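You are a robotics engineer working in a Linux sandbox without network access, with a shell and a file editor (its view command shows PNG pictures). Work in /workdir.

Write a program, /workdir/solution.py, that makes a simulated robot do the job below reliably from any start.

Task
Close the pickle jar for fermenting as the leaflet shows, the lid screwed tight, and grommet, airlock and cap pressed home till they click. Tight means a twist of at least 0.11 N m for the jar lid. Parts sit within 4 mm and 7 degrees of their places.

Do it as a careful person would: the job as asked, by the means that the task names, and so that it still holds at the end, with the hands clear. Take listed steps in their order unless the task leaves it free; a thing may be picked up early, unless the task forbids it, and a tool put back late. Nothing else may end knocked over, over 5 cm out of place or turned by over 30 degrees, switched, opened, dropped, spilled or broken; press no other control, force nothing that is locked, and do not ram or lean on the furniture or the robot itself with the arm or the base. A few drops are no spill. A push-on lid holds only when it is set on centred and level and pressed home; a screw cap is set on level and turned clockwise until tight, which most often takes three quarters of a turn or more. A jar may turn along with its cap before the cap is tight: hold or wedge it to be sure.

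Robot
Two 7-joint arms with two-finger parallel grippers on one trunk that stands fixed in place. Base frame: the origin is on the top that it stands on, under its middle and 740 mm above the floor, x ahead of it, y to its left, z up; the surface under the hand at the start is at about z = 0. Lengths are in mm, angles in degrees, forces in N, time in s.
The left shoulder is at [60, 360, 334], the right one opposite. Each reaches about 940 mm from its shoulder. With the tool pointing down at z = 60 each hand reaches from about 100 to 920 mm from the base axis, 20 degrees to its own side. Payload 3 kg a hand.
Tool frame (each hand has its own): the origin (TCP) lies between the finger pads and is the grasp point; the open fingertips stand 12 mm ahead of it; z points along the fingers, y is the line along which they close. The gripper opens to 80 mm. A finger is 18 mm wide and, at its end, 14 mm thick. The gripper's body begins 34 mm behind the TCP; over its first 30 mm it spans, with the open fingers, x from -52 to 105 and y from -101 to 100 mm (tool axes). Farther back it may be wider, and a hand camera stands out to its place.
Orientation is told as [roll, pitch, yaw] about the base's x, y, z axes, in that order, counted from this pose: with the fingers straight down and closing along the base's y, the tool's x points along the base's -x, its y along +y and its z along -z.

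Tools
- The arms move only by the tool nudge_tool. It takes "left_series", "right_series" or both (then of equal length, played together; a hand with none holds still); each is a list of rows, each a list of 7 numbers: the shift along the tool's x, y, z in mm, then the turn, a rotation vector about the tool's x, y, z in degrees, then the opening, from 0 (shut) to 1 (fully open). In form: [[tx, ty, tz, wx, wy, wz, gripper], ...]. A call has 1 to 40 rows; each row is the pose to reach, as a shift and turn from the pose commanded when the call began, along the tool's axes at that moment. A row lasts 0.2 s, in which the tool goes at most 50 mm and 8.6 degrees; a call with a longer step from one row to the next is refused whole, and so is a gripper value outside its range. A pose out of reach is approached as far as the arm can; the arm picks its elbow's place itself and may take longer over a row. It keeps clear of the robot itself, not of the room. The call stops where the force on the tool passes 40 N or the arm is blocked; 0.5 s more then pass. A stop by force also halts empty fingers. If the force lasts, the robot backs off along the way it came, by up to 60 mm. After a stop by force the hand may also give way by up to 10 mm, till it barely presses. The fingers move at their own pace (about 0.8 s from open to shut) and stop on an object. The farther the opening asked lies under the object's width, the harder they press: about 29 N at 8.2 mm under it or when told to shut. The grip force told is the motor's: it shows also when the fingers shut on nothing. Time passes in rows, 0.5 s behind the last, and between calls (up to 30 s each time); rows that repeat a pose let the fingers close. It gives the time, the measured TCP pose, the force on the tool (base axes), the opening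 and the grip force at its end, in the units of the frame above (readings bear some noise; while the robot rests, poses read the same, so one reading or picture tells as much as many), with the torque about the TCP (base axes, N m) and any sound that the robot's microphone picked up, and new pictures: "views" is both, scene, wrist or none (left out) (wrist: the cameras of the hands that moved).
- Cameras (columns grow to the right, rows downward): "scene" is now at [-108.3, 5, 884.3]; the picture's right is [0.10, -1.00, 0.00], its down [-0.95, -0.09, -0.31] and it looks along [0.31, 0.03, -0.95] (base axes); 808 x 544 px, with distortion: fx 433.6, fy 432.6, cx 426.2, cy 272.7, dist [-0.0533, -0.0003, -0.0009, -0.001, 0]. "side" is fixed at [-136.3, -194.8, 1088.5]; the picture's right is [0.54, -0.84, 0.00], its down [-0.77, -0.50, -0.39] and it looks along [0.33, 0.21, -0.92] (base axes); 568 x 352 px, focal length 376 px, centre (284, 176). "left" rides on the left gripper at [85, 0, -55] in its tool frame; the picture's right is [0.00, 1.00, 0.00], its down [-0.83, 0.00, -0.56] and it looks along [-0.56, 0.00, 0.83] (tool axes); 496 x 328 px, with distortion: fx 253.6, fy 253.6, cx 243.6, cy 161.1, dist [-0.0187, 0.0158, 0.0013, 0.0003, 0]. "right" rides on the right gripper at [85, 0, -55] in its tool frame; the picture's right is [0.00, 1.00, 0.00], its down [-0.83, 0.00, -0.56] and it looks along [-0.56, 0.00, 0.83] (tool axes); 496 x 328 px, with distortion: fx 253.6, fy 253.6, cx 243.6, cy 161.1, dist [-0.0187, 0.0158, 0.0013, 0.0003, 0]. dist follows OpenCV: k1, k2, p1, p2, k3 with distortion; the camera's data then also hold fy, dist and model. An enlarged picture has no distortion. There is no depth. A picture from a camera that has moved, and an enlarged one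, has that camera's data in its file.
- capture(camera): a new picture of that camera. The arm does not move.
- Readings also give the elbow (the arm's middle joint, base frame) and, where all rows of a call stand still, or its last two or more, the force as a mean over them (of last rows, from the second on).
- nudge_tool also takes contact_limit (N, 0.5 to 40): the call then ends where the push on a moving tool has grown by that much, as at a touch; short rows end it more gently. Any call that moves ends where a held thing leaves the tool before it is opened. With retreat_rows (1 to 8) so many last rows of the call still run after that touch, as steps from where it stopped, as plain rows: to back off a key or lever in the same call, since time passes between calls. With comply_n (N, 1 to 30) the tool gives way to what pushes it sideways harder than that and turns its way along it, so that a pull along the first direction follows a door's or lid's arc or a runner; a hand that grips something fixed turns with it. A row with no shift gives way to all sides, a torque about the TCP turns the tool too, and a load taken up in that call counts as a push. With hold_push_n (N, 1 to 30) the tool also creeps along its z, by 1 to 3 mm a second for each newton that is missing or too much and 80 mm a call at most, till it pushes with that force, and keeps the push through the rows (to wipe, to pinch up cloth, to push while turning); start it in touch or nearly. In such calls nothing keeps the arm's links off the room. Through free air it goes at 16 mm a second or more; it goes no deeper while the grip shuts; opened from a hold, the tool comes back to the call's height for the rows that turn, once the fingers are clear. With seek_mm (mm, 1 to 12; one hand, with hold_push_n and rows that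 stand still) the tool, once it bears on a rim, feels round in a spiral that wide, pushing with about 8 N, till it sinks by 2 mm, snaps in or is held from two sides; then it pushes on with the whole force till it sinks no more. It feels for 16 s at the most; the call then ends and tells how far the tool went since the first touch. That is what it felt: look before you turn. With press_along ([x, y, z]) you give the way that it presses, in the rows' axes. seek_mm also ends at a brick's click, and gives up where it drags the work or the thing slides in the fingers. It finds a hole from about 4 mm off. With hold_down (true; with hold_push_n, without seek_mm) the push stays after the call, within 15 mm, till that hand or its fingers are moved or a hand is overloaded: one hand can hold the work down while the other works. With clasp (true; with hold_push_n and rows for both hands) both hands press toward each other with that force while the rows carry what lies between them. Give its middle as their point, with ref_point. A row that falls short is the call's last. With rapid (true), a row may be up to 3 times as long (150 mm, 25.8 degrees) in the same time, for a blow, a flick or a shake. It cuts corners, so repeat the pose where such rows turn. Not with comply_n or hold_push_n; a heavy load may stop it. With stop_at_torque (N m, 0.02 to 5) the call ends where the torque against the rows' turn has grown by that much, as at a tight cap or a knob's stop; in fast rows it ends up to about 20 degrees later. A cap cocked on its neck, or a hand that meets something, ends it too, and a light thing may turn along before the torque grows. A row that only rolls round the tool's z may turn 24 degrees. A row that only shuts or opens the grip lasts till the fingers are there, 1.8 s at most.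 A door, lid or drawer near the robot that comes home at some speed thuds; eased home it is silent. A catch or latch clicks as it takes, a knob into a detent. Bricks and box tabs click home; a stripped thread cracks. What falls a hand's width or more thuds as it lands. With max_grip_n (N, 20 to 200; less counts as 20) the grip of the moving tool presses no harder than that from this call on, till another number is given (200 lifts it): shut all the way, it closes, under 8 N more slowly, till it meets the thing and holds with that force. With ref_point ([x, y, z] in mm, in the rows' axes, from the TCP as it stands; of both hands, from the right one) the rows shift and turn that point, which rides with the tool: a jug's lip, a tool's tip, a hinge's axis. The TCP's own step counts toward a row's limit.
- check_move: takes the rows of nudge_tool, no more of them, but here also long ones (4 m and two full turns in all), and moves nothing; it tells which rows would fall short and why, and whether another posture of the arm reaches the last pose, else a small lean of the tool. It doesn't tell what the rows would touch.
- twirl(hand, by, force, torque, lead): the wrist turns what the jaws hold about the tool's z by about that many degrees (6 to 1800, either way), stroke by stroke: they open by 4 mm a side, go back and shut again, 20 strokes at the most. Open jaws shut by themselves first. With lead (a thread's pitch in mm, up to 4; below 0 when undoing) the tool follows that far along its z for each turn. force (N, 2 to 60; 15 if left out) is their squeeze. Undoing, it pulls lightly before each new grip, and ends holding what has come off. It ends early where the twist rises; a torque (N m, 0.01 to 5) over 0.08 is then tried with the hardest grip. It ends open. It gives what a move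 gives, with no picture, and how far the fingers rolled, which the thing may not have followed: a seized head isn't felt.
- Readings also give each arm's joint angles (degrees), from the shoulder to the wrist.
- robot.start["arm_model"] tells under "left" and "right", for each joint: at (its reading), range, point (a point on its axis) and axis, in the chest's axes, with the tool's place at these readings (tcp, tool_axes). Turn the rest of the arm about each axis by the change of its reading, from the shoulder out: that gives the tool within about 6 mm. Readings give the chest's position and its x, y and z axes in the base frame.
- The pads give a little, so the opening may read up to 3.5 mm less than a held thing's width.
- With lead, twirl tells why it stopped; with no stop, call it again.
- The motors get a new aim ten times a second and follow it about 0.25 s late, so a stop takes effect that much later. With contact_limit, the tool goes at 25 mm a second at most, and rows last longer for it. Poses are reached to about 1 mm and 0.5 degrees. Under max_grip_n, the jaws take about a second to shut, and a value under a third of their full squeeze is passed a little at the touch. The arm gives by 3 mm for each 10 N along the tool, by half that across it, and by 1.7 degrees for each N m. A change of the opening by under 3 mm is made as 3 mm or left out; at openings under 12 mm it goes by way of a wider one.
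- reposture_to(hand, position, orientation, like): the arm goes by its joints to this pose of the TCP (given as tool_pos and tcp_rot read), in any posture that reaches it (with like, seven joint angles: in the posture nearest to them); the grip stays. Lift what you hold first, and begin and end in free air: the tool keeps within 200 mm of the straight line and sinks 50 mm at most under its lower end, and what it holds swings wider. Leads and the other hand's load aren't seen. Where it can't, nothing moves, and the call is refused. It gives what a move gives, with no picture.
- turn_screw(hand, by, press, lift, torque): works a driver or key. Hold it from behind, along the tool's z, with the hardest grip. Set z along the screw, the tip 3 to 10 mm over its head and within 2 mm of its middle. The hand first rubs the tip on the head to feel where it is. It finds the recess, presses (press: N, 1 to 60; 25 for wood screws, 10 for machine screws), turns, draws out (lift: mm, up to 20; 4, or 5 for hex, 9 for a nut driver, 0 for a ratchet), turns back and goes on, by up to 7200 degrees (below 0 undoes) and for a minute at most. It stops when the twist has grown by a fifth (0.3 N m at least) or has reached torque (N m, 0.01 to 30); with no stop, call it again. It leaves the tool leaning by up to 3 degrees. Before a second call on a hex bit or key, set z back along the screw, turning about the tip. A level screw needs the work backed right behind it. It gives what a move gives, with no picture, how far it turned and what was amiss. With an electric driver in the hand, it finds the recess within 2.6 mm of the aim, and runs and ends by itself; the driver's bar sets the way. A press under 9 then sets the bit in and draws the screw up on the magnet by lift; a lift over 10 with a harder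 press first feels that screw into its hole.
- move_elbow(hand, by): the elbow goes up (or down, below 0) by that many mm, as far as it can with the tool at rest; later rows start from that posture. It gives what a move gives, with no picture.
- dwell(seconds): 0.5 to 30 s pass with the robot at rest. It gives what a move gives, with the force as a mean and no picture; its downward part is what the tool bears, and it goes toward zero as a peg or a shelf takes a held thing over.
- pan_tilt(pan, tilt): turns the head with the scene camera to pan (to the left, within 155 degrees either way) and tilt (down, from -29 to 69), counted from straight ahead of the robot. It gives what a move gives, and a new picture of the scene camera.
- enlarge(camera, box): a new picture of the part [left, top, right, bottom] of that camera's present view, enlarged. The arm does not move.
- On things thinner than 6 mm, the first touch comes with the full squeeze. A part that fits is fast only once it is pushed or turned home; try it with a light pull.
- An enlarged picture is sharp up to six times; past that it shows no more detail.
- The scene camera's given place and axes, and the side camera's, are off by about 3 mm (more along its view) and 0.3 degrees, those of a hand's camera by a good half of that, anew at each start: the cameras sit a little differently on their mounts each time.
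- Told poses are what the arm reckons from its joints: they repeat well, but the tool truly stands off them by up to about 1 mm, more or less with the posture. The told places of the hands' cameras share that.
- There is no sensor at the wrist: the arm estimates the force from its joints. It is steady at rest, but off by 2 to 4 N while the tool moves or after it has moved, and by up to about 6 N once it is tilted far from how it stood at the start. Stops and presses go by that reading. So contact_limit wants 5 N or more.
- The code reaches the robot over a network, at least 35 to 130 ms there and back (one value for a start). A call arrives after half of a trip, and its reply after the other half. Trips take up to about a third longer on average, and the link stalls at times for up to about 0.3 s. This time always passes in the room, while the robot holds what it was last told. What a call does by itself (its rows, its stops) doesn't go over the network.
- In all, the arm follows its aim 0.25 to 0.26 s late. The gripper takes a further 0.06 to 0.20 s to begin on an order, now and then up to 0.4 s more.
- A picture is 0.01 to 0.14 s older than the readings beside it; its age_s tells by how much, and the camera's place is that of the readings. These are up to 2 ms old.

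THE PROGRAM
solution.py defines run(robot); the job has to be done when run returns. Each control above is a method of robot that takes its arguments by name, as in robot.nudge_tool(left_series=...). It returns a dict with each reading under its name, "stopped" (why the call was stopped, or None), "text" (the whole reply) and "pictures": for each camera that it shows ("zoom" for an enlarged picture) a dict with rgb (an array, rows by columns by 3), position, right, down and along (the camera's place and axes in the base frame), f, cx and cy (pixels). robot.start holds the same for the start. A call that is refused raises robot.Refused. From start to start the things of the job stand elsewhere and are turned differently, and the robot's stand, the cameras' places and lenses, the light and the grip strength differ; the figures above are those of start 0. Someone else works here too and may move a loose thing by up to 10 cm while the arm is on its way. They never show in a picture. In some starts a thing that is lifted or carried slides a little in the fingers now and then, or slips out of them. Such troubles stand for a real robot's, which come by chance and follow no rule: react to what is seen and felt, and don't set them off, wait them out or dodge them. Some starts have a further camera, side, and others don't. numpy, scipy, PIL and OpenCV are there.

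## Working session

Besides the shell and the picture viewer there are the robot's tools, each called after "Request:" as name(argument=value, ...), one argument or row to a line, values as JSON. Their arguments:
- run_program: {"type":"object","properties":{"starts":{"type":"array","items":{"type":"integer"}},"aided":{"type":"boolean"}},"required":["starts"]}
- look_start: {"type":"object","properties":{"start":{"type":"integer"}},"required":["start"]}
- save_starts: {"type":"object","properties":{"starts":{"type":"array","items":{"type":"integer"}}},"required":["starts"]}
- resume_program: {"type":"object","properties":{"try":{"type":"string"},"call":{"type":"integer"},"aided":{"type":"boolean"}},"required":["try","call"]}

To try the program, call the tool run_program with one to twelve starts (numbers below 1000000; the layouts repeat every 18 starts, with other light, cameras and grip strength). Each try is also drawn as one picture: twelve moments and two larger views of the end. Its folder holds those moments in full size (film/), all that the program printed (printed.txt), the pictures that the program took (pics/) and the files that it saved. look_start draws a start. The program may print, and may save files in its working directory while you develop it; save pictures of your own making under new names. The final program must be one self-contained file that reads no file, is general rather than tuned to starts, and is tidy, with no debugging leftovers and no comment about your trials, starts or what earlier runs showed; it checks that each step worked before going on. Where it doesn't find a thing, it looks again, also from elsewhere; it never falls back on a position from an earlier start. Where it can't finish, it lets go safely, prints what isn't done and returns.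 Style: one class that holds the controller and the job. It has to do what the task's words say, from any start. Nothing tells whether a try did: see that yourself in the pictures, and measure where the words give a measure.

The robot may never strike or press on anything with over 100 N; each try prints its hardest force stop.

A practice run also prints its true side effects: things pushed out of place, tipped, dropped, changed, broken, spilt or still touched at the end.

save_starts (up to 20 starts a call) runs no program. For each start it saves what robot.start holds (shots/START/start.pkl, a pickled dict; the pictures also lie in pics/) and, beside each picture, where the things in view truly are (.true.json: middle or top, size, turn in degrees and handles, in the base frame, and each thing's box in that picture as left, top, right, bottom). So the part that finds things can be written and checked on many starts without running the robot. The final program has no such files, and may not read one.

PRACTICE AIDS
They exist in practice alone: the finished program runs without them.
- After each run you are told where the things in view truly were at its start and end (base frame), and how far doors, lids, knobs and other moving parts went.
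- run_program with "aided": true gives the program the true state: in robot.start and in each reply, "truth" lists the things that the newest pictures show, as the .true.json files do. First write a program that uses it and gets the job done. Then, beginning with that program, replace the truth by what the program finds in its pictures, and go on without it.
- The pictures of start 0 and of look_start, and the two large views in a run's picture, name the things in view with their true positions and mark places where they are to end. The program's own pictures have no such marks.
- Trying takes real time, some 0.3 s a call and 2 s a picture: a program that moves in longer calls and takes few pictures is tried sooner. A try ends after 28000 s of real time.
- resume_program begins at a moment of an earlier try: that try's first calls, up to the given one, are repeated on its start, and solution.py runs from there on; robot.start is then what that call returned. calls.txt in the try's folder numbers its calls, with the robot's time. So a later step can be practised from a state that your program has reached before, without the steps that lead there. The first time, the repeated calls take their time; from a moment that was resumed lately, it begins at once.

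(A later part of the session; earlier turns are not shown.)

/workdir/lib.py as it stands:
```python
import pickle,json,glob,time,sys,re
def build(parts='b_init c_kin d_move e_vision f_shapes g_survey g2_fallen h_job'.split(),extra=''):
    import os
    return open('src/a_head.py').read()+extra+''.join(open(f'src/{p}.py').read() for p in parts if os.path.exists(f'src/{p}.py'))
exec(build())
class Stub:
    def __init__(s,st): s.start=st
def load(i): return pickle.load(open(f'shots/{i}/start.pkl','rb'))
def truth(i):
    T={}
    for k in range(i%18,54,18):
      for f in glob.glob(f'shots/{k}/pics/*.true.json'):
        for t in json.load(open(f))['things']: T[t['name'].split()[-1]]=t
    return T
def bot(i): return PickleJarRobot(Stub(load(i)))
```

```bash
cd /workdir && cat src/d_move.py src/e_vision.py src/f_shapes.py
```

```text
    # ------------------------------------------------------------------ motion

    def call(self, control, **arguments):
        """Runs one of the robot's controls and keeps its readings, and whether a part was heard to click or pop."""
        reply = getattr(self.robot, control)(**arguments)
        if "time" in reply and "left_tool_pos" in reply:
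            self.reading = reply
        heard = " ".join(line for line in reply["text"].splitlines() if line.startswith("heard"))
        self.clicked |= "snap" in heard
        self.doubts += "pop" in heard
        return reply

    def pose(self, hand):
        return np.array(self.reading[hand + "_tool_pos"]), self.rotation(*self.reading[hand + "_tcp_rot"])

    def joints(self, hand):
        return np.array(self.reading[hand + "_joint angles"])

    def row(self, hand, place, axes):
        """The shift and turn, along the tool's axes, that lead from the present pose to this one."""
        here, present = self.pose(hand)
        return np.r_[present.T @ (place - here), Rotation.from_matrix(present.T @ axes).as_rotvec(degrees=True)]

    def play(self, hand, rows, **options):
        """Plays rows of shift and turn at the present opening and gives the reason for a stop, if any."""
        series = [[*map(float, row), self.opening[hand] / FULL_OPENING] for row in rows]
        return self.call("nudge_tool", **{hand + "_series": series}, **options)["stopped"]

    def glide(self, hand, place, axes, pace=30.0, **options):
        """Goes in a straight line, easing in and out, and gives the reason for a stop, if any."""
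        row = self.row(hand, place, axes)
        count = int(min(36, np.ceil(max(np.linalg.norm(row[:3]) / pace, np.linalg.norm(row[3:]) / 7, 1))))
        shares = np.linspace(0, 1, count + 1)[1:] if count < 4 else np.r_[np.arange(0.5, count) / count, 1]
        return self.play(hand, np.outer(shares, row), **options)

    def move(self, hand, place, axes, pace=30.0, within=3.0, **options):
        """Goes to a pose through free air and makes sure that the tool is there."""
        for _ in range(4):
            miss = self.row(hand, place, axes)
            distance = np.linalg.norm(miss[:3])
            if distance < within and np.linalg.norm(miss[3:]) < max(within / 2, 0.5):
                return
            aim = place if distance > 2 else place + 0.35 * (self.pose(hand)[0] - place)
            stopped = self.glide(hand, aim, axes, pace, **options)
            if stopped:
                break
        if stopped or np.linalg.norm(self.pose(hand)[0] - place) > max(within, 3):
            raise self.blocked(hand, stopped)

    def blocked(self, hand, stopped):
        """Notes the arm's posture as one to plan round, and gives the error to raise."""
        self.dead_ends[hand].append(self.joints(hand))
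        return RuntimeError(f"the {hand} hand does not get where it should ({stopped or 'out of reach'})")

    def grip(self, hand, opening, force=200):
        """Sets the fingers, waits for them and gives the width that they end at."""
        self.opening[hand] = float(np.clip(opening, 0, FULL_OPENING))
        self.play(hand, np.zeros((1 if opening else 3, 6)), max_grip_n=force)
        return self.reading[hand + "_width"]

    def reposture(self, hand, joints):
        """Swings the arm, high above the table, into this posture."""
        place, axes = self.tool_pose(hand, joints)
        angles = Rotation.from_matrix(axes @ TOOL_DOWN).as_euler("xyz", degrees=True)
        try:
            stopped = self.call("reposture_to", hand=hand, position=place.tolist(), orientation=angles.tolist(),
                                like=np.asarray(joints, float).tolist())["stopped"]
        except self.robot.Refused:
            return False
        if stopped:
            raise RuntimeError(f"the {hand} arm was stopped on its way: {stopped}")
        return np.linalg.norm(self.pose(hand)[0] - place) < 10

    def rise(self, hand):
        """Takes the hand back up to travel height by the way that it came."""
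        while self.way_back[hand]:
            place, axes = self.way_back[hand].pop()
            if place[2] > self.pose(hand)[0][2] - 2:
                self.move(hand, place, axes, pace=40, within=8)
        place, axes = self.pose(hand)
        if place[2] < TRAVEL_HEIGHT - 15:
            self.move(hand, np.r_[place[:2], TRAVEL_HEIGHT], axes, within=8)

    def park(self, hand, heading):
        """Folds an arm up out of the other's way, facing that many degrees outward."""
        if self.parked[hand] != heading:
            self.rise(hand)
            self.parked[hand] = heading if self.reposture(hand, np.array([-heading, *PARKED])) else None
        return self.parked[hand] == heading

    def approach(self, plans):
        """Brings a hand to the top of the first plan whose way down the robot finds clear, and gives that plan."""
        distinct = []
        for plan in plans:
            if len(distinct) < 8 and not any(plan["park"] == known["park"]
                                             and np.abs(plan["joints"] - known["joints"]).max() < 8 for known in distinct):
                distinct.append(plan)
        for detour in (False, True):
            for plan in distinct[:4] if detour else distinct:
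                hand = plan["hand"]
                self.rise(hand)
                if self.park(self.other(hand), plan["park"]) and (not detour or self.park(hand, PARK_HEADINGS[0])):
                    self.parked[hand] = None
                    if self.reposture(hand, plan["joints"]) and self.reachable(hand, self.waypoints(plan), plan["axes"]):
                        self.way_back[hand] = [(plan["top"], plan["axes"])]
                        return plan
        return None

    @staticmethod
    def waypoints(plan):
        return [plan["hover"], plan["place"] + LIFT * UP, plan["place"]]

    def way_clear(self, hand, places, axes):
        """Whether the arm, as it will move from its present posture, stays clear on its way through these places."""
        corners, postures = [self.pose(hand)[0], *places], [self.joints(hand)[None]]
        for start, end in zip(corners, corners[1:]):
            for stop in np.linspace(start, end, 2 + int(np.linalg.norm(end - start) / 10))[1:]:
                postures.append(self.follow(hand, postures[-1], stop[None], axes[None], 3)[0])
        return self.link_gap(hand, np.vstack(postures)).min() > -0.5

    def reachable(self, hand, places, axes):
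        """Whether the robot can take the hand through these places."""
        rows = [[*map(float, self.row(hand, place, axes)), self.opening[hand] / FULL_OPENING] for place in places]
        return (self.way_clear(hand, places, axes)
                and "fall short" not in self.call("check_move", **{hand + "_series": rows})["text"])

    def descend(self, hand, place, axes, **options):
        """Moves to a lower pose and notes it for the way back."""
        self.move(hand, place, axes, **options)
        self.way_back[hand].append((np.array(place), axes))

    # ------------------------------------------------------------------ seeing edges

    @staticmethod
    def project(picture, points):
        """The pixels at which points show in a picture, and their depths."""
        local = (points - picture["position"]) @ np.array([picture["right"], picture["down"], picture["along"]]).T
        x, y = np.moveaxis(np.clip(local[..., :2] / np.maximum(local[..., 2:], 1), -1.6, 1.6), -1, 0)
        if "dist" in picture:
            k1, k2, p1, p2, k3 = picture["dist"]
            r2 = x * x + y * y
            gain = 1 + r2 * (k1 + r2 * (k2 + r2 * k3))
            x, y = (x * gain + 2 * p1 * x * y + p2 * (r2 + 2 * x * x),
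                    y * gain + 2 * p2 * x * y + p1 * (r2 + 2 * y * y))
        pixels = np.stack([picture["f"] * x + picture["cx"], picture.get("fy", picture["f"]) * y + picture["cy"]], -1)
        return pixels, local[..., 2]

    @staticmethod
    def sample(image, pixels):
        """The image's values at these pixels; zero outside it."""
        flat = pixels.reshape(-1, 2).astype(np.float32) - PIXEL_MIDDLE
        padded = np.resize(flat, (-(-len(flat) // 1024), 1024, 2))
        values = cv2.remap(image, padded, None, cv2.INTER_LINEAR).reshape(-1, *image.shape[2:])
        return values[:len(flat)].reshape(pixels.shape[:-1] + image.shape[2:])

    @staticmethod
    def edges(picture, blur):
        """The strength and direction of the colour edges, blurred by so many pixels, as a structure tensor."""
        image = cv2.GaussianBlur(picture["rgb"].astype(np.float32), (0, 0), blur)
        grey = image.mean(axis=2, keepdims=True)
        level = cv2.GaussianBlur(grey, (0, 0), 5 * blur)[..., None] + 20
        image = np.dstack([grey, 2 * (image - grey)])
        across, down = (cv2.Sobel(image, cv2.CV_32F, *order) * 0.31 * blur / level for order in ((1, 0), (0, 1)))
        return np.dstack([(across * across).sum(2), (across * down).sum(2), (down * down).sum(2)])

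    def support(self, picture, edges, points, tangents):
        """How clearly, from 0 to 1, the picture shows an edge along the tangent at each point."""
        pixels = self.project(picture, points)[0]
        u, v = np.moveaxis(self.project(picture, points + 0.1 * tangents)[0] - pixels, -1, 0)
        uu, uv, vv = np.moveaxis(self.sample(edges, pixels), -1, 0)
        across = np.maximum((uu * v * v - 2 * uv * u * v + vv * u * u) / (u * u + v * v + 1e-12), 0)
        strength = np.maximum(np.sqrt(across) - 2 * np.sqrt(np.maximum(uu + vv - across, 0)), 0)
        return strength / (strength + FAINT_EDGE)

    @staticmethod
    def lattice(spans, step):
        """All shifts within these spans, one step apart."""
        lines = [np.arange(-(span // step), span // step + 0.5) * step for span in spans]
        return np.stack(np.meshgrid(*lines, indexing="ij"), -1).reshape(-1, len(spans))

    def climb(self, rate, best, step, finest):
        """Climbs from the given values to where the rating is highest, in ever smaller steps."""
        moves = self.lattice(np.ones(len(best)), 1)
        for _ in range(40):
            ratings = rate(best + step * moves)
            best = best + step * moves[ratings.argmax()]
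            if not moves[ratings.argmax()].any():
                step /= 2
                if step < finest:
                    break
        return best, ratings.max()

    def calibrate(self, hand, picture):
        """Finds a hand camera's true place on its gripper from the dark-to-bright edges of the open fingers."""
        place, axes = self.pose(hand)
        half = round(self.reading[hand + "_width"]) / 2
        line = np.vstack([np.linspace(*edge, 16) for edge in FINGER_EDGES])
        dark, bright = (np.vstack([(line + [0, half + aside, 0]) * [1, side, 1] for side in (-1, 1)])
                        for aside in (-0.4, 0.4))
        grey = cv2.GaussianBlur(picture["rgb"].astype(np.float32).mean(axis=2), (0, 0), 0.8)

        def rate(shifts):
            pad, finger = (self.sample(grey, self.project(picture, place + (points - shifts[:, None]) @ axes.T)[0])
                           for points in (dark, bright))
            return np.sqrt(np.maximum(finger - pad, 0)).mean(axis=1)

        shifts = self.lattice((7, 7, 7), 0.5)
        shift = self.climb(rate, shifts[rate(shifts).argmax()], 0.25, 0.03)[0]
        self.mounts[hand] = {key: np.asarray(picture[key]) @ axes for key in ("right", "down", "along")}
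        self.mounts[hand]["position"] = (picture["position"] - place) @ axes + shift

    def mounted(self, hand, picture):
        """A hand camera's picture with its calibrated place and the fingers that show in it."""
        place, axes = self.pose(hand)
        picture = dict(picture, **{key: axes @ vector for key, vector in self.mounts[hand].items()})
        return dict(picture, position=place + picture["position"], hand=(place, axes, self.reading[hand + "_width"]))

    # ------------------------------------------------------------------ fitting shapes

    @staticmethod
    def extent(name):
        """A thing's radius and height."""
        return max(body[0] for body in SHAPES[name][0]), SHAPES[name][0][-1][2]

    @staticmethod
    def unit(vector):
        return vector / np.maximum(np.linalg.norm(vector, axis=-1, keepdims=True), 1e-9)

    @staticmethod
    def surface(name, place, axis, margin=0.0):
        """Points all over a thing's mantle."""
        turn = np.radians(np.arange(0, 360, 18))
        rim = np.c_[np.cos(turn), np.sin(turn)] @ np.linalg.svd(axis[None])[2][1:]
        return np.vstack([place + height * axis + (radius + margin) * rim
                          for radius, *ends in SHAPES[name][0] for height in np.linspace(*ends, 4)])

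    @staticmethod
    def behind(name, place, axis, points, eye):
        """Which of the points a thing hides from the eye."""
        along, rise = (points - place) @ axis, (eye - points) @ axis + 1e-9
        start = points - place - along[..., None] * axis
        drift = eye - points - rise[..., None] * axis
        nearest = -(start * drift).sum(-1) / ((drift * drift).sum(-1) + 1e-9)
        hidden = np.zeros(along.shape, bool)
        for radius, low, high in SHAPES[name][0]:
            enter, leave = np.clip(np.sort([(low + 0.3 - along) / rise, (high - 0.3 - along) / rise], axis=0), 0, 1)
            passing = start + np.clip(nearest, enter, leave)[..., None] * drift
            hidden |= (leave > enter) & (np.linalg.norm(passing, axis=-1) < radius - 0.3)
        return hidden

    def behind_fingers(self, picture, points):
        """Which of the points the fingers hide from their hand's camera."""
        place, axes, width = picture["hand"]
        eye, local = (picture["position"] - place) @ axes, (points - place) @ axes
        hidden = np.zeros(points.shape[:-1], bool)
        for box in FINGER_BOXES:
            for side in (-1, 1):
                corners = np.add(box, [0, width / 2, 0]) * [1, side, 1]
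                enter, leave = np.sort([(corner - local) / (eye - local + 1e-9) for corner in corners], axis=0)
                hidden |= np.maximum(enter.max(-1), 0) < leave.min(-1)
        return hidden

    def outline(self, name, place, axis, picture, others=()):
        """Points on those edges of a thing that the picture can show, and the edges' directions there."""
        eye = picture["position"]
        aside = self.unit(np.cross(axis, eye - place + 1e-6))
        toward = np.cross(aside, axis)
        bodies, marks = SHAPES[name]
        points, tangents = [], []
        for radius, low, high in bodies:
            lean = min(radius / ((eye - place) @ toward), 1)
            heights = np.arange(low + 1.5, high, 3)[:, None]
            for side in (-1, 1) if lean < 0.9 else ():
                points.append(place + heights * axis + radius * (lean * toward + side * np.sqrt(1 - lean ** 2) * aside))
                tangents.append(np.tile(axis, (len(heights), 1)))
        for radius, height in [(radius, end) for radius, *ends in bodies for end in ends] + marks:
            turn = np.linspace(0, 2 * np.pi, int(30 + radius), endpoint=False)[:, None]
            points.append(place + height * axis + radius * (np.cos(turn) * toward + np.sin(turn) * aside))
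            tangents.append(np.cos(turn) * aside - np.sin(turn) * toward)
        opaque = sum(map(len, points[:-len(marks)] if name == "jar" else points))
        points, tangents = np.vstack(points), np.vstack(tangents)
        pixels = self.project(picture, points)[0]
        seen = ((pixels > 3) & (pixels < np.array(picture["rgb"].shape[1::-1]) - 3)).all(axis=1)
        seen[:opaque] &= ~self.behind(name, place, axis, points[:opaque], eye)
        for solid in others:
            seen &= ~self.behind(*solid, points, eye)
        if "hand" in picture:
            seen &= ~self.behind_fingers(picture, points)
        return points[seen], tangents[seen]

    def fit(self, picture, name, place, axis, freedoms, spans, others=(), trust=0.0):
        """Fits a thing's outline to the picture's edges; gives its place, its axis and how well it fits.

        Each freedom is a shift and a turn about the thing's middle, of about a millimetre, searched within its span.
        The given pose is kept unless another fits better by about as much as it is trusted.
        """
        freedoms, spans = np.array(freedoms, float), np.array(spans, float)
        half = self.extent(name)[1] / 2
        scale = picture["f"] / self.project(picture, place + half * axis)[1]
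        step = max(1 / scale, (np.prod(2 * spans) / 2500) ** (1 / len(spans)))
        moves, moved_so_far, quality = self.lattice(spans, step), 0.0, 0.0
        for blur in (max(0.7 * step * scale, 1.2), 2.0, 1.2):
            points, tangents = self.outline(name, place, axis, picture, others)
            if len(points) < 25:
                return place, axis, 0.0
            edges, middle = self.edges(picture, blur), place + half * axis

            def rate(values):
                shifts = values @ freedoms
                turns = Rotation.from_rotvec(shifts[:, 3:]).as_matrix().transpose(0, 2, 1)
                moved = (points - middle) @ turns + middle + shifts[:, None, :3]
                far = ((moved_so_far + values) ** 2).sum(axis=1)
                return self.support(picture, edges, moved, tangents @ turns).mean(axis=1) + trust * 4 / (far + 4)

            best, quality = self.climb(rate, moves[rate(moves).argmax()], 0.5 * blur / scale, 0.1 * blur / scale)
            axis = Rotation.from_rotvec((best @ freedoms)[3:]).apply(axis)
            place = middle + (best @ freedoms)[:3] - half * axis
            moves, moved_so_far = self.lattice(np.ones(len(spans)) * 2, 1) * 0.5 * blur / scale, moved_so_far + best
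        return place, axis, quality - trust * 4 / (moved_so_far @ moved_so_far + 4)
```

```bash
cd /workdir && cat t_press.py devlog.py e.py mk.sh; ls runs | tail -30; ls runs/034_start64 | head -20
```

```text
import pickle,glob,sys,re,numpy as np
for r in sys.argv[1:]:
    last=None; out=[]
    for f in sorted(glob.glob(f'runs/{r}/fit*.pkl')):
        T=pickle.load(open(f,'rb'))['truth']
        if 'press' in T and T['press']['centre'][2]>130 and T['press']['centre'][2]<150:
            v=(T['jar']['centre'][:2],T['press']['centre'][:2])
            if v!=last: out.append('%s %s %s'%(f.split('/')[-1][3:-4],[int(x) for x in v[0]],[int(a-b) for a,b in zip(v[1],v[0])])); last=v
    print(r,'; '.join(out))

import pickle, time, traceback, sys
LOG=open('log.txt','w',buffering=1)
def log(*a): print(*a,file=LOG)
def r1(v): return np.round(np.asarray(v,float),1).tolist()
class Logged(PickleJarRobot):
    T={}; heard=[]; n=0; npic=0
    def call(self, control, **a):
        try: r=PickleJarRobot.call(self,control,**a)
        except self.robot.Refused as e:
            log('   REFUSED',control,str(e)[:150]); raise
        self.n+=1
        if 'truth' in r: self.T=dict(self.T,**{t['name'].split()[-1]:t for t in r['truth']})
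        h=a.get('hand') or ('left' if 'left_series' in a else 'right')
        ex=[x[x.find("):")+1:][:110] for x in r['text'].split('\n') if not x.startswith(('left_','right_','time','chest','head','stops so','every row','truth')) and 'joints allow' not in x]
        self.heard+=[x[7:] for x in ex if x.startswith('heard')]+[x[7:] for x in r['text'].split('\n') if x.startswith('heard')][:0]
        ex=[x for x in ex if 'hardest press' not in x]
        if control in('enlarge','capture'): return r
        if control=='check_move':
            if ex: log('   check',ex)
            return r
        o={k:v for k,v in a.items() if k not in('left_series','right_series','hand','position','orientation','like')}
        log('%6.1f %s %s'%(r['time'],control[:5],h[0]),r[h+'_tool_pos'],r[h+'_tcp_rot'],'F',r[h+'_force'],'Mz',r[h+'_moment'][2],'w',r[h+'_width'],r[h+'_grip_force'],np.round(r[h+'_joint angles']).astype(int).tolist() if r.get('stopped') and 'asked' not in r['stopped'] else '',o or '',ex or '')
        return r
    def err(self,name,place,axis):
        t=self.T.get(name)
        if not t: return ''
        return 'err %s tilt %s'%(r1(place+axis*t['size'][2]/2*(1 if t['tilt']<20 else 1)-t['centre']),t['tilt'])
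    def fit(self,picture,name,place,axis,freedoms,spans,others=(),trust=0.):
        out=PickleJarRobot.fit(self,picture,name,place,axis,freedoms,spans,others,trust)
        self.npic+=1
        pickle.dump(dict(picture=picture,name=name,place=place,axis=axis,freedoms=freedoms,spans=spans,others=others,out=out,truth=self.T),open('fit%03d_%s.pkl'%(self.npic,name),'wb'))
        log('   FIT%03d %s %s moved %s lean %.1f q %.2f'%(self.npic,name,r1(out[0]),r1(out[0]-place),np.degrees(np.arccos(min(1,out[1][2]))),out[2]),self.err(name,*out[:2]))
        return out
    def look(self,cameras):
        V=PickleJarRobot.look(self,cameras)
        for v in V:
            self.npic+=1
            pickle.dump(dict(view={k:x for k,x in v.items() if k not in('colour','cover')},reading={k:x for k,x in self.reading.items() if k not in('pictures','truth')},things=dict(self.things),held=self.held,done=list(self.done),leaflet=self.leaflet,truth=self.T),open('view%03d.pkl'%self.npic,'wb'))
        return V
    def look_round(self,name,spot):
        V=PickleJarRobot.look_round(self,name,spot); self.npic+=1
        pickle.dump(dict(views=[{k:x for k,x in v.items() if k not in('colour',)} for v in V],name=name,spot=spot,things=dict(self.things),leaflet=self.leaflet,truth=self.T),open('round%03d_%s.pkl'%(self.npic,name),'wb'))
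        return V
    def fit_silhouette(self,views,name,centre):
        out=PickleJarRobot.fit_silhouette(self,views,name,centre); log('   SIL%03d'%self.npic,name,len(views),'views',r1(centre),r1(out[0]),'tilt %.0f q %.2f'%(self.angle(out[1],UP),out[2])); return out
    def end_light(self,views,name,c,o):
        x=PickleJarRobot.end_light(self,views,name,c,o); log('   END',r1(o),'%.2f'%x); return x
    def locate(self,name,near):
        ok=PickleJarRobot.locate(self,name,near); t=self.T.get(name,{})
        log('   LOCATE',name,ok,r1(near),*(('tilt %.0f'%self.angle(self.things[name][1],UP),self.err(name,*self.things[name])) if ok else (t.get('centre'),t.get('tilt')))); return ok
    def bring_foot(self,foot,within,lean=0.):
        if lean or self.angle(self.held[3],-UP)>8: log('   SLANT %.0f lean %d'%(self.angle(self.held[3],-UP),lean))
        return PickleJarRobot.bring_foot(self,foot,within,lean)
    def search(self,views,name,*a,**k):
        out=PickleJarRobot.search(self,views,name,*a,**k)
        was=self.things.get(name)
        if len(views)>1 or (out[1]>0.3 and was is not None and np.linalg.norm((out[0]-was[0])[:2])>15): log('   search',name,len(views),r1(out[0]),'%.2f'%out[1],self.err(name,out[0],UP))
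        return out
    def way_clear(self,*a):
        ok=PickleJarRobot.way_clear(self,*a)
        if not ok: log('   WAY not clear')
        return ok
    def approach(self,plans):
        p=PickleJarRobot.approach(self,plans)
        if plans: log('   plan',p and (p['hand'],'park',p['park'],'room',round(p['room']),r1(p['joints'])))
        return p
def traced(n):
    f=getattr(Logged,n)
    def g(self,*a,**k):
        log('==',n,*[x for x in a if isinstance(x,str)])
        try: return f(self,*a,**k)
        except Exception as e:
            log('!!',n,repr(e)[:200]); raise
    setattr(Logged,n,g)
for n in "survey pick_up set_down insert mount screw_lid recover tamp tug secure inspect retire".split():
    if hasattr(Logged,n): traced(n)
_rec=Logged.recover; Logged.tries=[]
def _r(self,name): self.tries.append(name); return _rec(self,name)
Logged.recover=_r
def run(robot):
    j=Logged(robot); t0=time.time()
    try: j.run()
    except Exception: log(traceback.format_exc()); print(traceback.format_exc()[-300:])
    print('real',round(time.time()-t0),'attempts',j.tries,"|".join(j.heard))
python3 - "$1" <<'G'
import lib,sys
open('solution.py','w').write(lib.build()+open('devlog.py').read()+open(sys.argv[1] or 'e.py').read())
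G
022_start32
022_start34
022_start40
022_start51
023_start29
023_start31
023_start32
023_start51
024_start31
025_start31
026_start31
027_start31
028_start31
029_start31
030_start31
031_start31
032_start31
033_start31
034_start20
034_start23
034_start25
034_start26
034_start29
034_start31
034_start32
034_start41
034_start44
034_start64
034_start65
034_start66
calls.txt
film
film.png
fit007_press.pkl
fit008_press.pkl
fit009_press.pkl
fit011_press.pkl
fit012_jar.pkl
fit013_jar.pkl
fit014_jar.pkl
fit015_press.pkl
fit016_press.pkl
fit019_weight.pkl
fit020_weight.pkl
fit021_weight.pkl
fit023_weight.pkl
fit024_jar.pkl
fit025_press.pkl
fit026_press.pkl
fit027_weight.pkl
```

```bash
cd /workdir && python3 t_press.py 034_start{20,23,25,26,29,31,32,41,44,64,65,66}; grep -n "^==\|^!!" runs/034_start65/log.txt | head -60
```

```text
034_start20 016_press [173, 55] [1, 1]; 028_weight [174, 55] [0, 1]; 061_lid [174, 55] [0, 0]; 062_lid [174, 54] [0, 1]; 064_lid [174, 55] [0, 1]; 065_lid [174, 55] [1, 1]
034_start23 023_press [114, -169] [1, -1]; 047_lid [115, -169] [1, -1]; 049_lid [115, -170] [1, 0]; 052_lid [115, -169] [1, -1]
034_start25 016_press [229, 28] [0, 1]; 049_weight [229, 28] [1, 1]; 061_lid [229, 28] [0, 1]; 063_lid [229, 29] [0, 0]; 065_lid [230, 32] [0, 0]; 066_lid [230, 31] [0, 1]; 067_lid [229, 33] [0, 0]
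034_start26 016_press [404, 225] [0, 0]; 028_weight [404, 225] [-1, 0]; 052_lid [404, 225] [-1, 1]; 054_lid [403, 226] [-1, 1]; 067_lid [403, 226] [0, 1]; 081_airlock [404, 226] [-1, 1]
034_start29 016_press [139, 13] [0, 0]; 040_lid [139, 12] [1, 1]; 041_lid [139, 13] [1, 0]; 042_lid [139, 13] [0, 2]; 043_lid [139, 14] [0, 2]; 045_lid [138, 15] [1, 2]; 058_grommet [147, 15] [-1, 1]
034_start31 018_press [193, 16] [1, 0]; 030_weight [193, 16] [1, 1]; 049_lid [193, 15] [1, 1]; 050_lid [193, 16] [1, 0]; 052_lid [193, 16] [0, 2]; 053_lid [192, 16] [0, 2]; 054_lid [191, 16] [0, 2]
034_start32 016_press [162, 33] [0, 1]; 035_weight [162, 33] [0, 0]; 054_lid [162, 33] [1, 0]; 059_lid [164, 32] [1, 1]; 060_lid [165, 32] [1, 0]; 073_grommet [165, 32] [2, 0]
034_start41 023_press [114, -169] [1, 0]; 047_lid [115, -170] [0, 0]; 048_lid [115, -170] [1, 0]; 051_lid [119, -173] [1, 0]; 052_lid [120, -175] [0, 0]; 077_grommet [120, -175] [2, -1]
034_start44 016_press [404, 225] [0, 1]; 040_lid [404, 225] [0, 2]; 043_lid [404, 226] [1, 1]; 044_lid [405, 227] [1, 0]; 045_lid [405, 228] [1, -1]
034_start64 016_press [148, -10] [0, 1]; 028_weight [148, -9] [0, 1]; 056_lid [147, -9] [1, 3]; 057_lid [147, -8] [1, 2]; 058_lid [147, -8] [1, 4]; 059_lid [147, -6] [3, 7]; 060_lid [147, -5] [2, 6]; 073_grommet [147, -5] [3, 6]; 085_airlock [147, -5] [3, 7]; 123_cap [147, -5] [3, 6]
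034_start65 016_press [139, 13] [-1, 1]; 028_weight [139, 13] [-1, 0]; 040_lid [138, 13] [0, 1]; 042_lid [138, 14] [0, 1]; 043_lid [138, 15] [0, 1]; 044_lid [137, 15] [1, 1]; 045_lid [138, 14] [0, 1]; 058_grommet [138, 14] [7, 3]; 096_cap [138, 14] [6, 1]
034_start66 016_press [178, 8] [0, -1]; 035_weight [178, 8] [0, 0]; 047_lid [177, 8] [1, 0]; 048_lid [177, 8] [0, 0]; 049_lid [177, 8] [0, 1]; 050_lid [176, 9] [0, 1]; 051_lid [176, 9] [0, 0]; 052_lid [175, 9] [1, 0]; 065_grommet [175, 9] [0, 0]
1:== survey
18:== mount press
19:== pick_up press
32:== insert press
52:== inspect right press
54:== mount weight
55:== pick_up weight
70:== insert weight
87:== inspect left weight
89:== mount lid
90:== pick_up lid
105:== insert lid
123:== screw_lid right
180:== inspect right lid
182:== mount grommet
183:== pick_up grommet
197:== insert grommet
221:== inspect right grommet
223:== mount airlock
224:== pick_up airlock
238:== insert airlock
268:== inspect right airlock
270:== mount bell
271:== pick_up bell
285:== insert bell
303:== inspect right bell
305:== mount cap
306:== pick_up cap
322:== insert cap
343:== tamp cap
351:== inspect left cap
366:== inspect left cap
368:== secure cap
369:== tug cap
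387:== retire
```

```bash
cd /workdir; python3 -c "
import pickle,pprint
T=pickle.load(open('runs/034_start65/fit058_grommet.pkl','rb'))['truth']
for k,v in T.items(): print(k,{a:b for a,b in v.items() if a!='box'})
"
```

```text
jar {'name': 'pickle jar', 'centre': [138.0, 14.0, 85.0], 'size': [99.0, 98.0, 170.0], 'yaw': -111.0, 'tilt': 0, 'foot_top_z': [0.0, 170.0]}
press {'name': 'pickle press', 'centre': [145.0, 17.0, 145.0], 'size': [70.0, 70.0, 40.0], 'yaw': -78.0, 'tilt': 0, 'foot_top_z': [125.0, 165.0]}
weight {'name': 'stoneware weight', 'centre': [145.0, 16.0, 142.0], 'size': [66.0, 66.0, 29.0], 'yaw': -88.0, 'tilt': 0, 'foot_top_z': [128.0, 157.0]}
bell {'name': 'airlock bell', 'centre': [286.0, 302.0, 22.0], 'size': [22.0, 22.0, 43.0], 'yaw': -109.0, 'tilt': 0, 'foot_top_z': [0.0, 43.0]}
lid {'name': 'jar lid', 'centre': [138.0, 14.0, 174.0], 'size': [91.0, 89.0, 34.0], 'yaw': 85.0, 'tilt': 0, 'foot_top_z': [157.0, 191.0]}
grommet {'name': 'rubber grommet', 'centre': [138.0, 14.0, 192.0], 'size': [23.0, 22.0, 19.0], 'yaw': -35.0, 'tilt': 0, 'foot_top_z': [182.0, 201.0]}
airlock {'name': 'airlock', 'centre': [345.0, -139.0, 49.0], 'size': [32.0, 32.0, 82.0], 'yaw': -77.0, 'tilt': 0, 'foot_top_z': [8.0, 90.0]}
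cap {'name': 'dust cap', 'centre': [115.0, -172.0, 7.0], 'size': [38.0, 38.0, 13.0], 'yaw': -106.0, 'tilt': 0, 'foot_top_z': [0.0, 13.0]}
leaflet {'name': 'leaflet', 'centre': [521.0, 240.0, 133.0], 'size': [420.0, 193.0, 265.0], 'yaw': -92.0, 'tilt': 0, 'foot_top_z': [0.0, 265.0]}
block {'name': 'parts block', 'centre': [338.0, -110.0, 14.0], 'size': [120.0, 60.0, 28.0], 'yaw': -77.0, 'tilt': 0, 'foot_top_z': [0.0, 28.0]}
```

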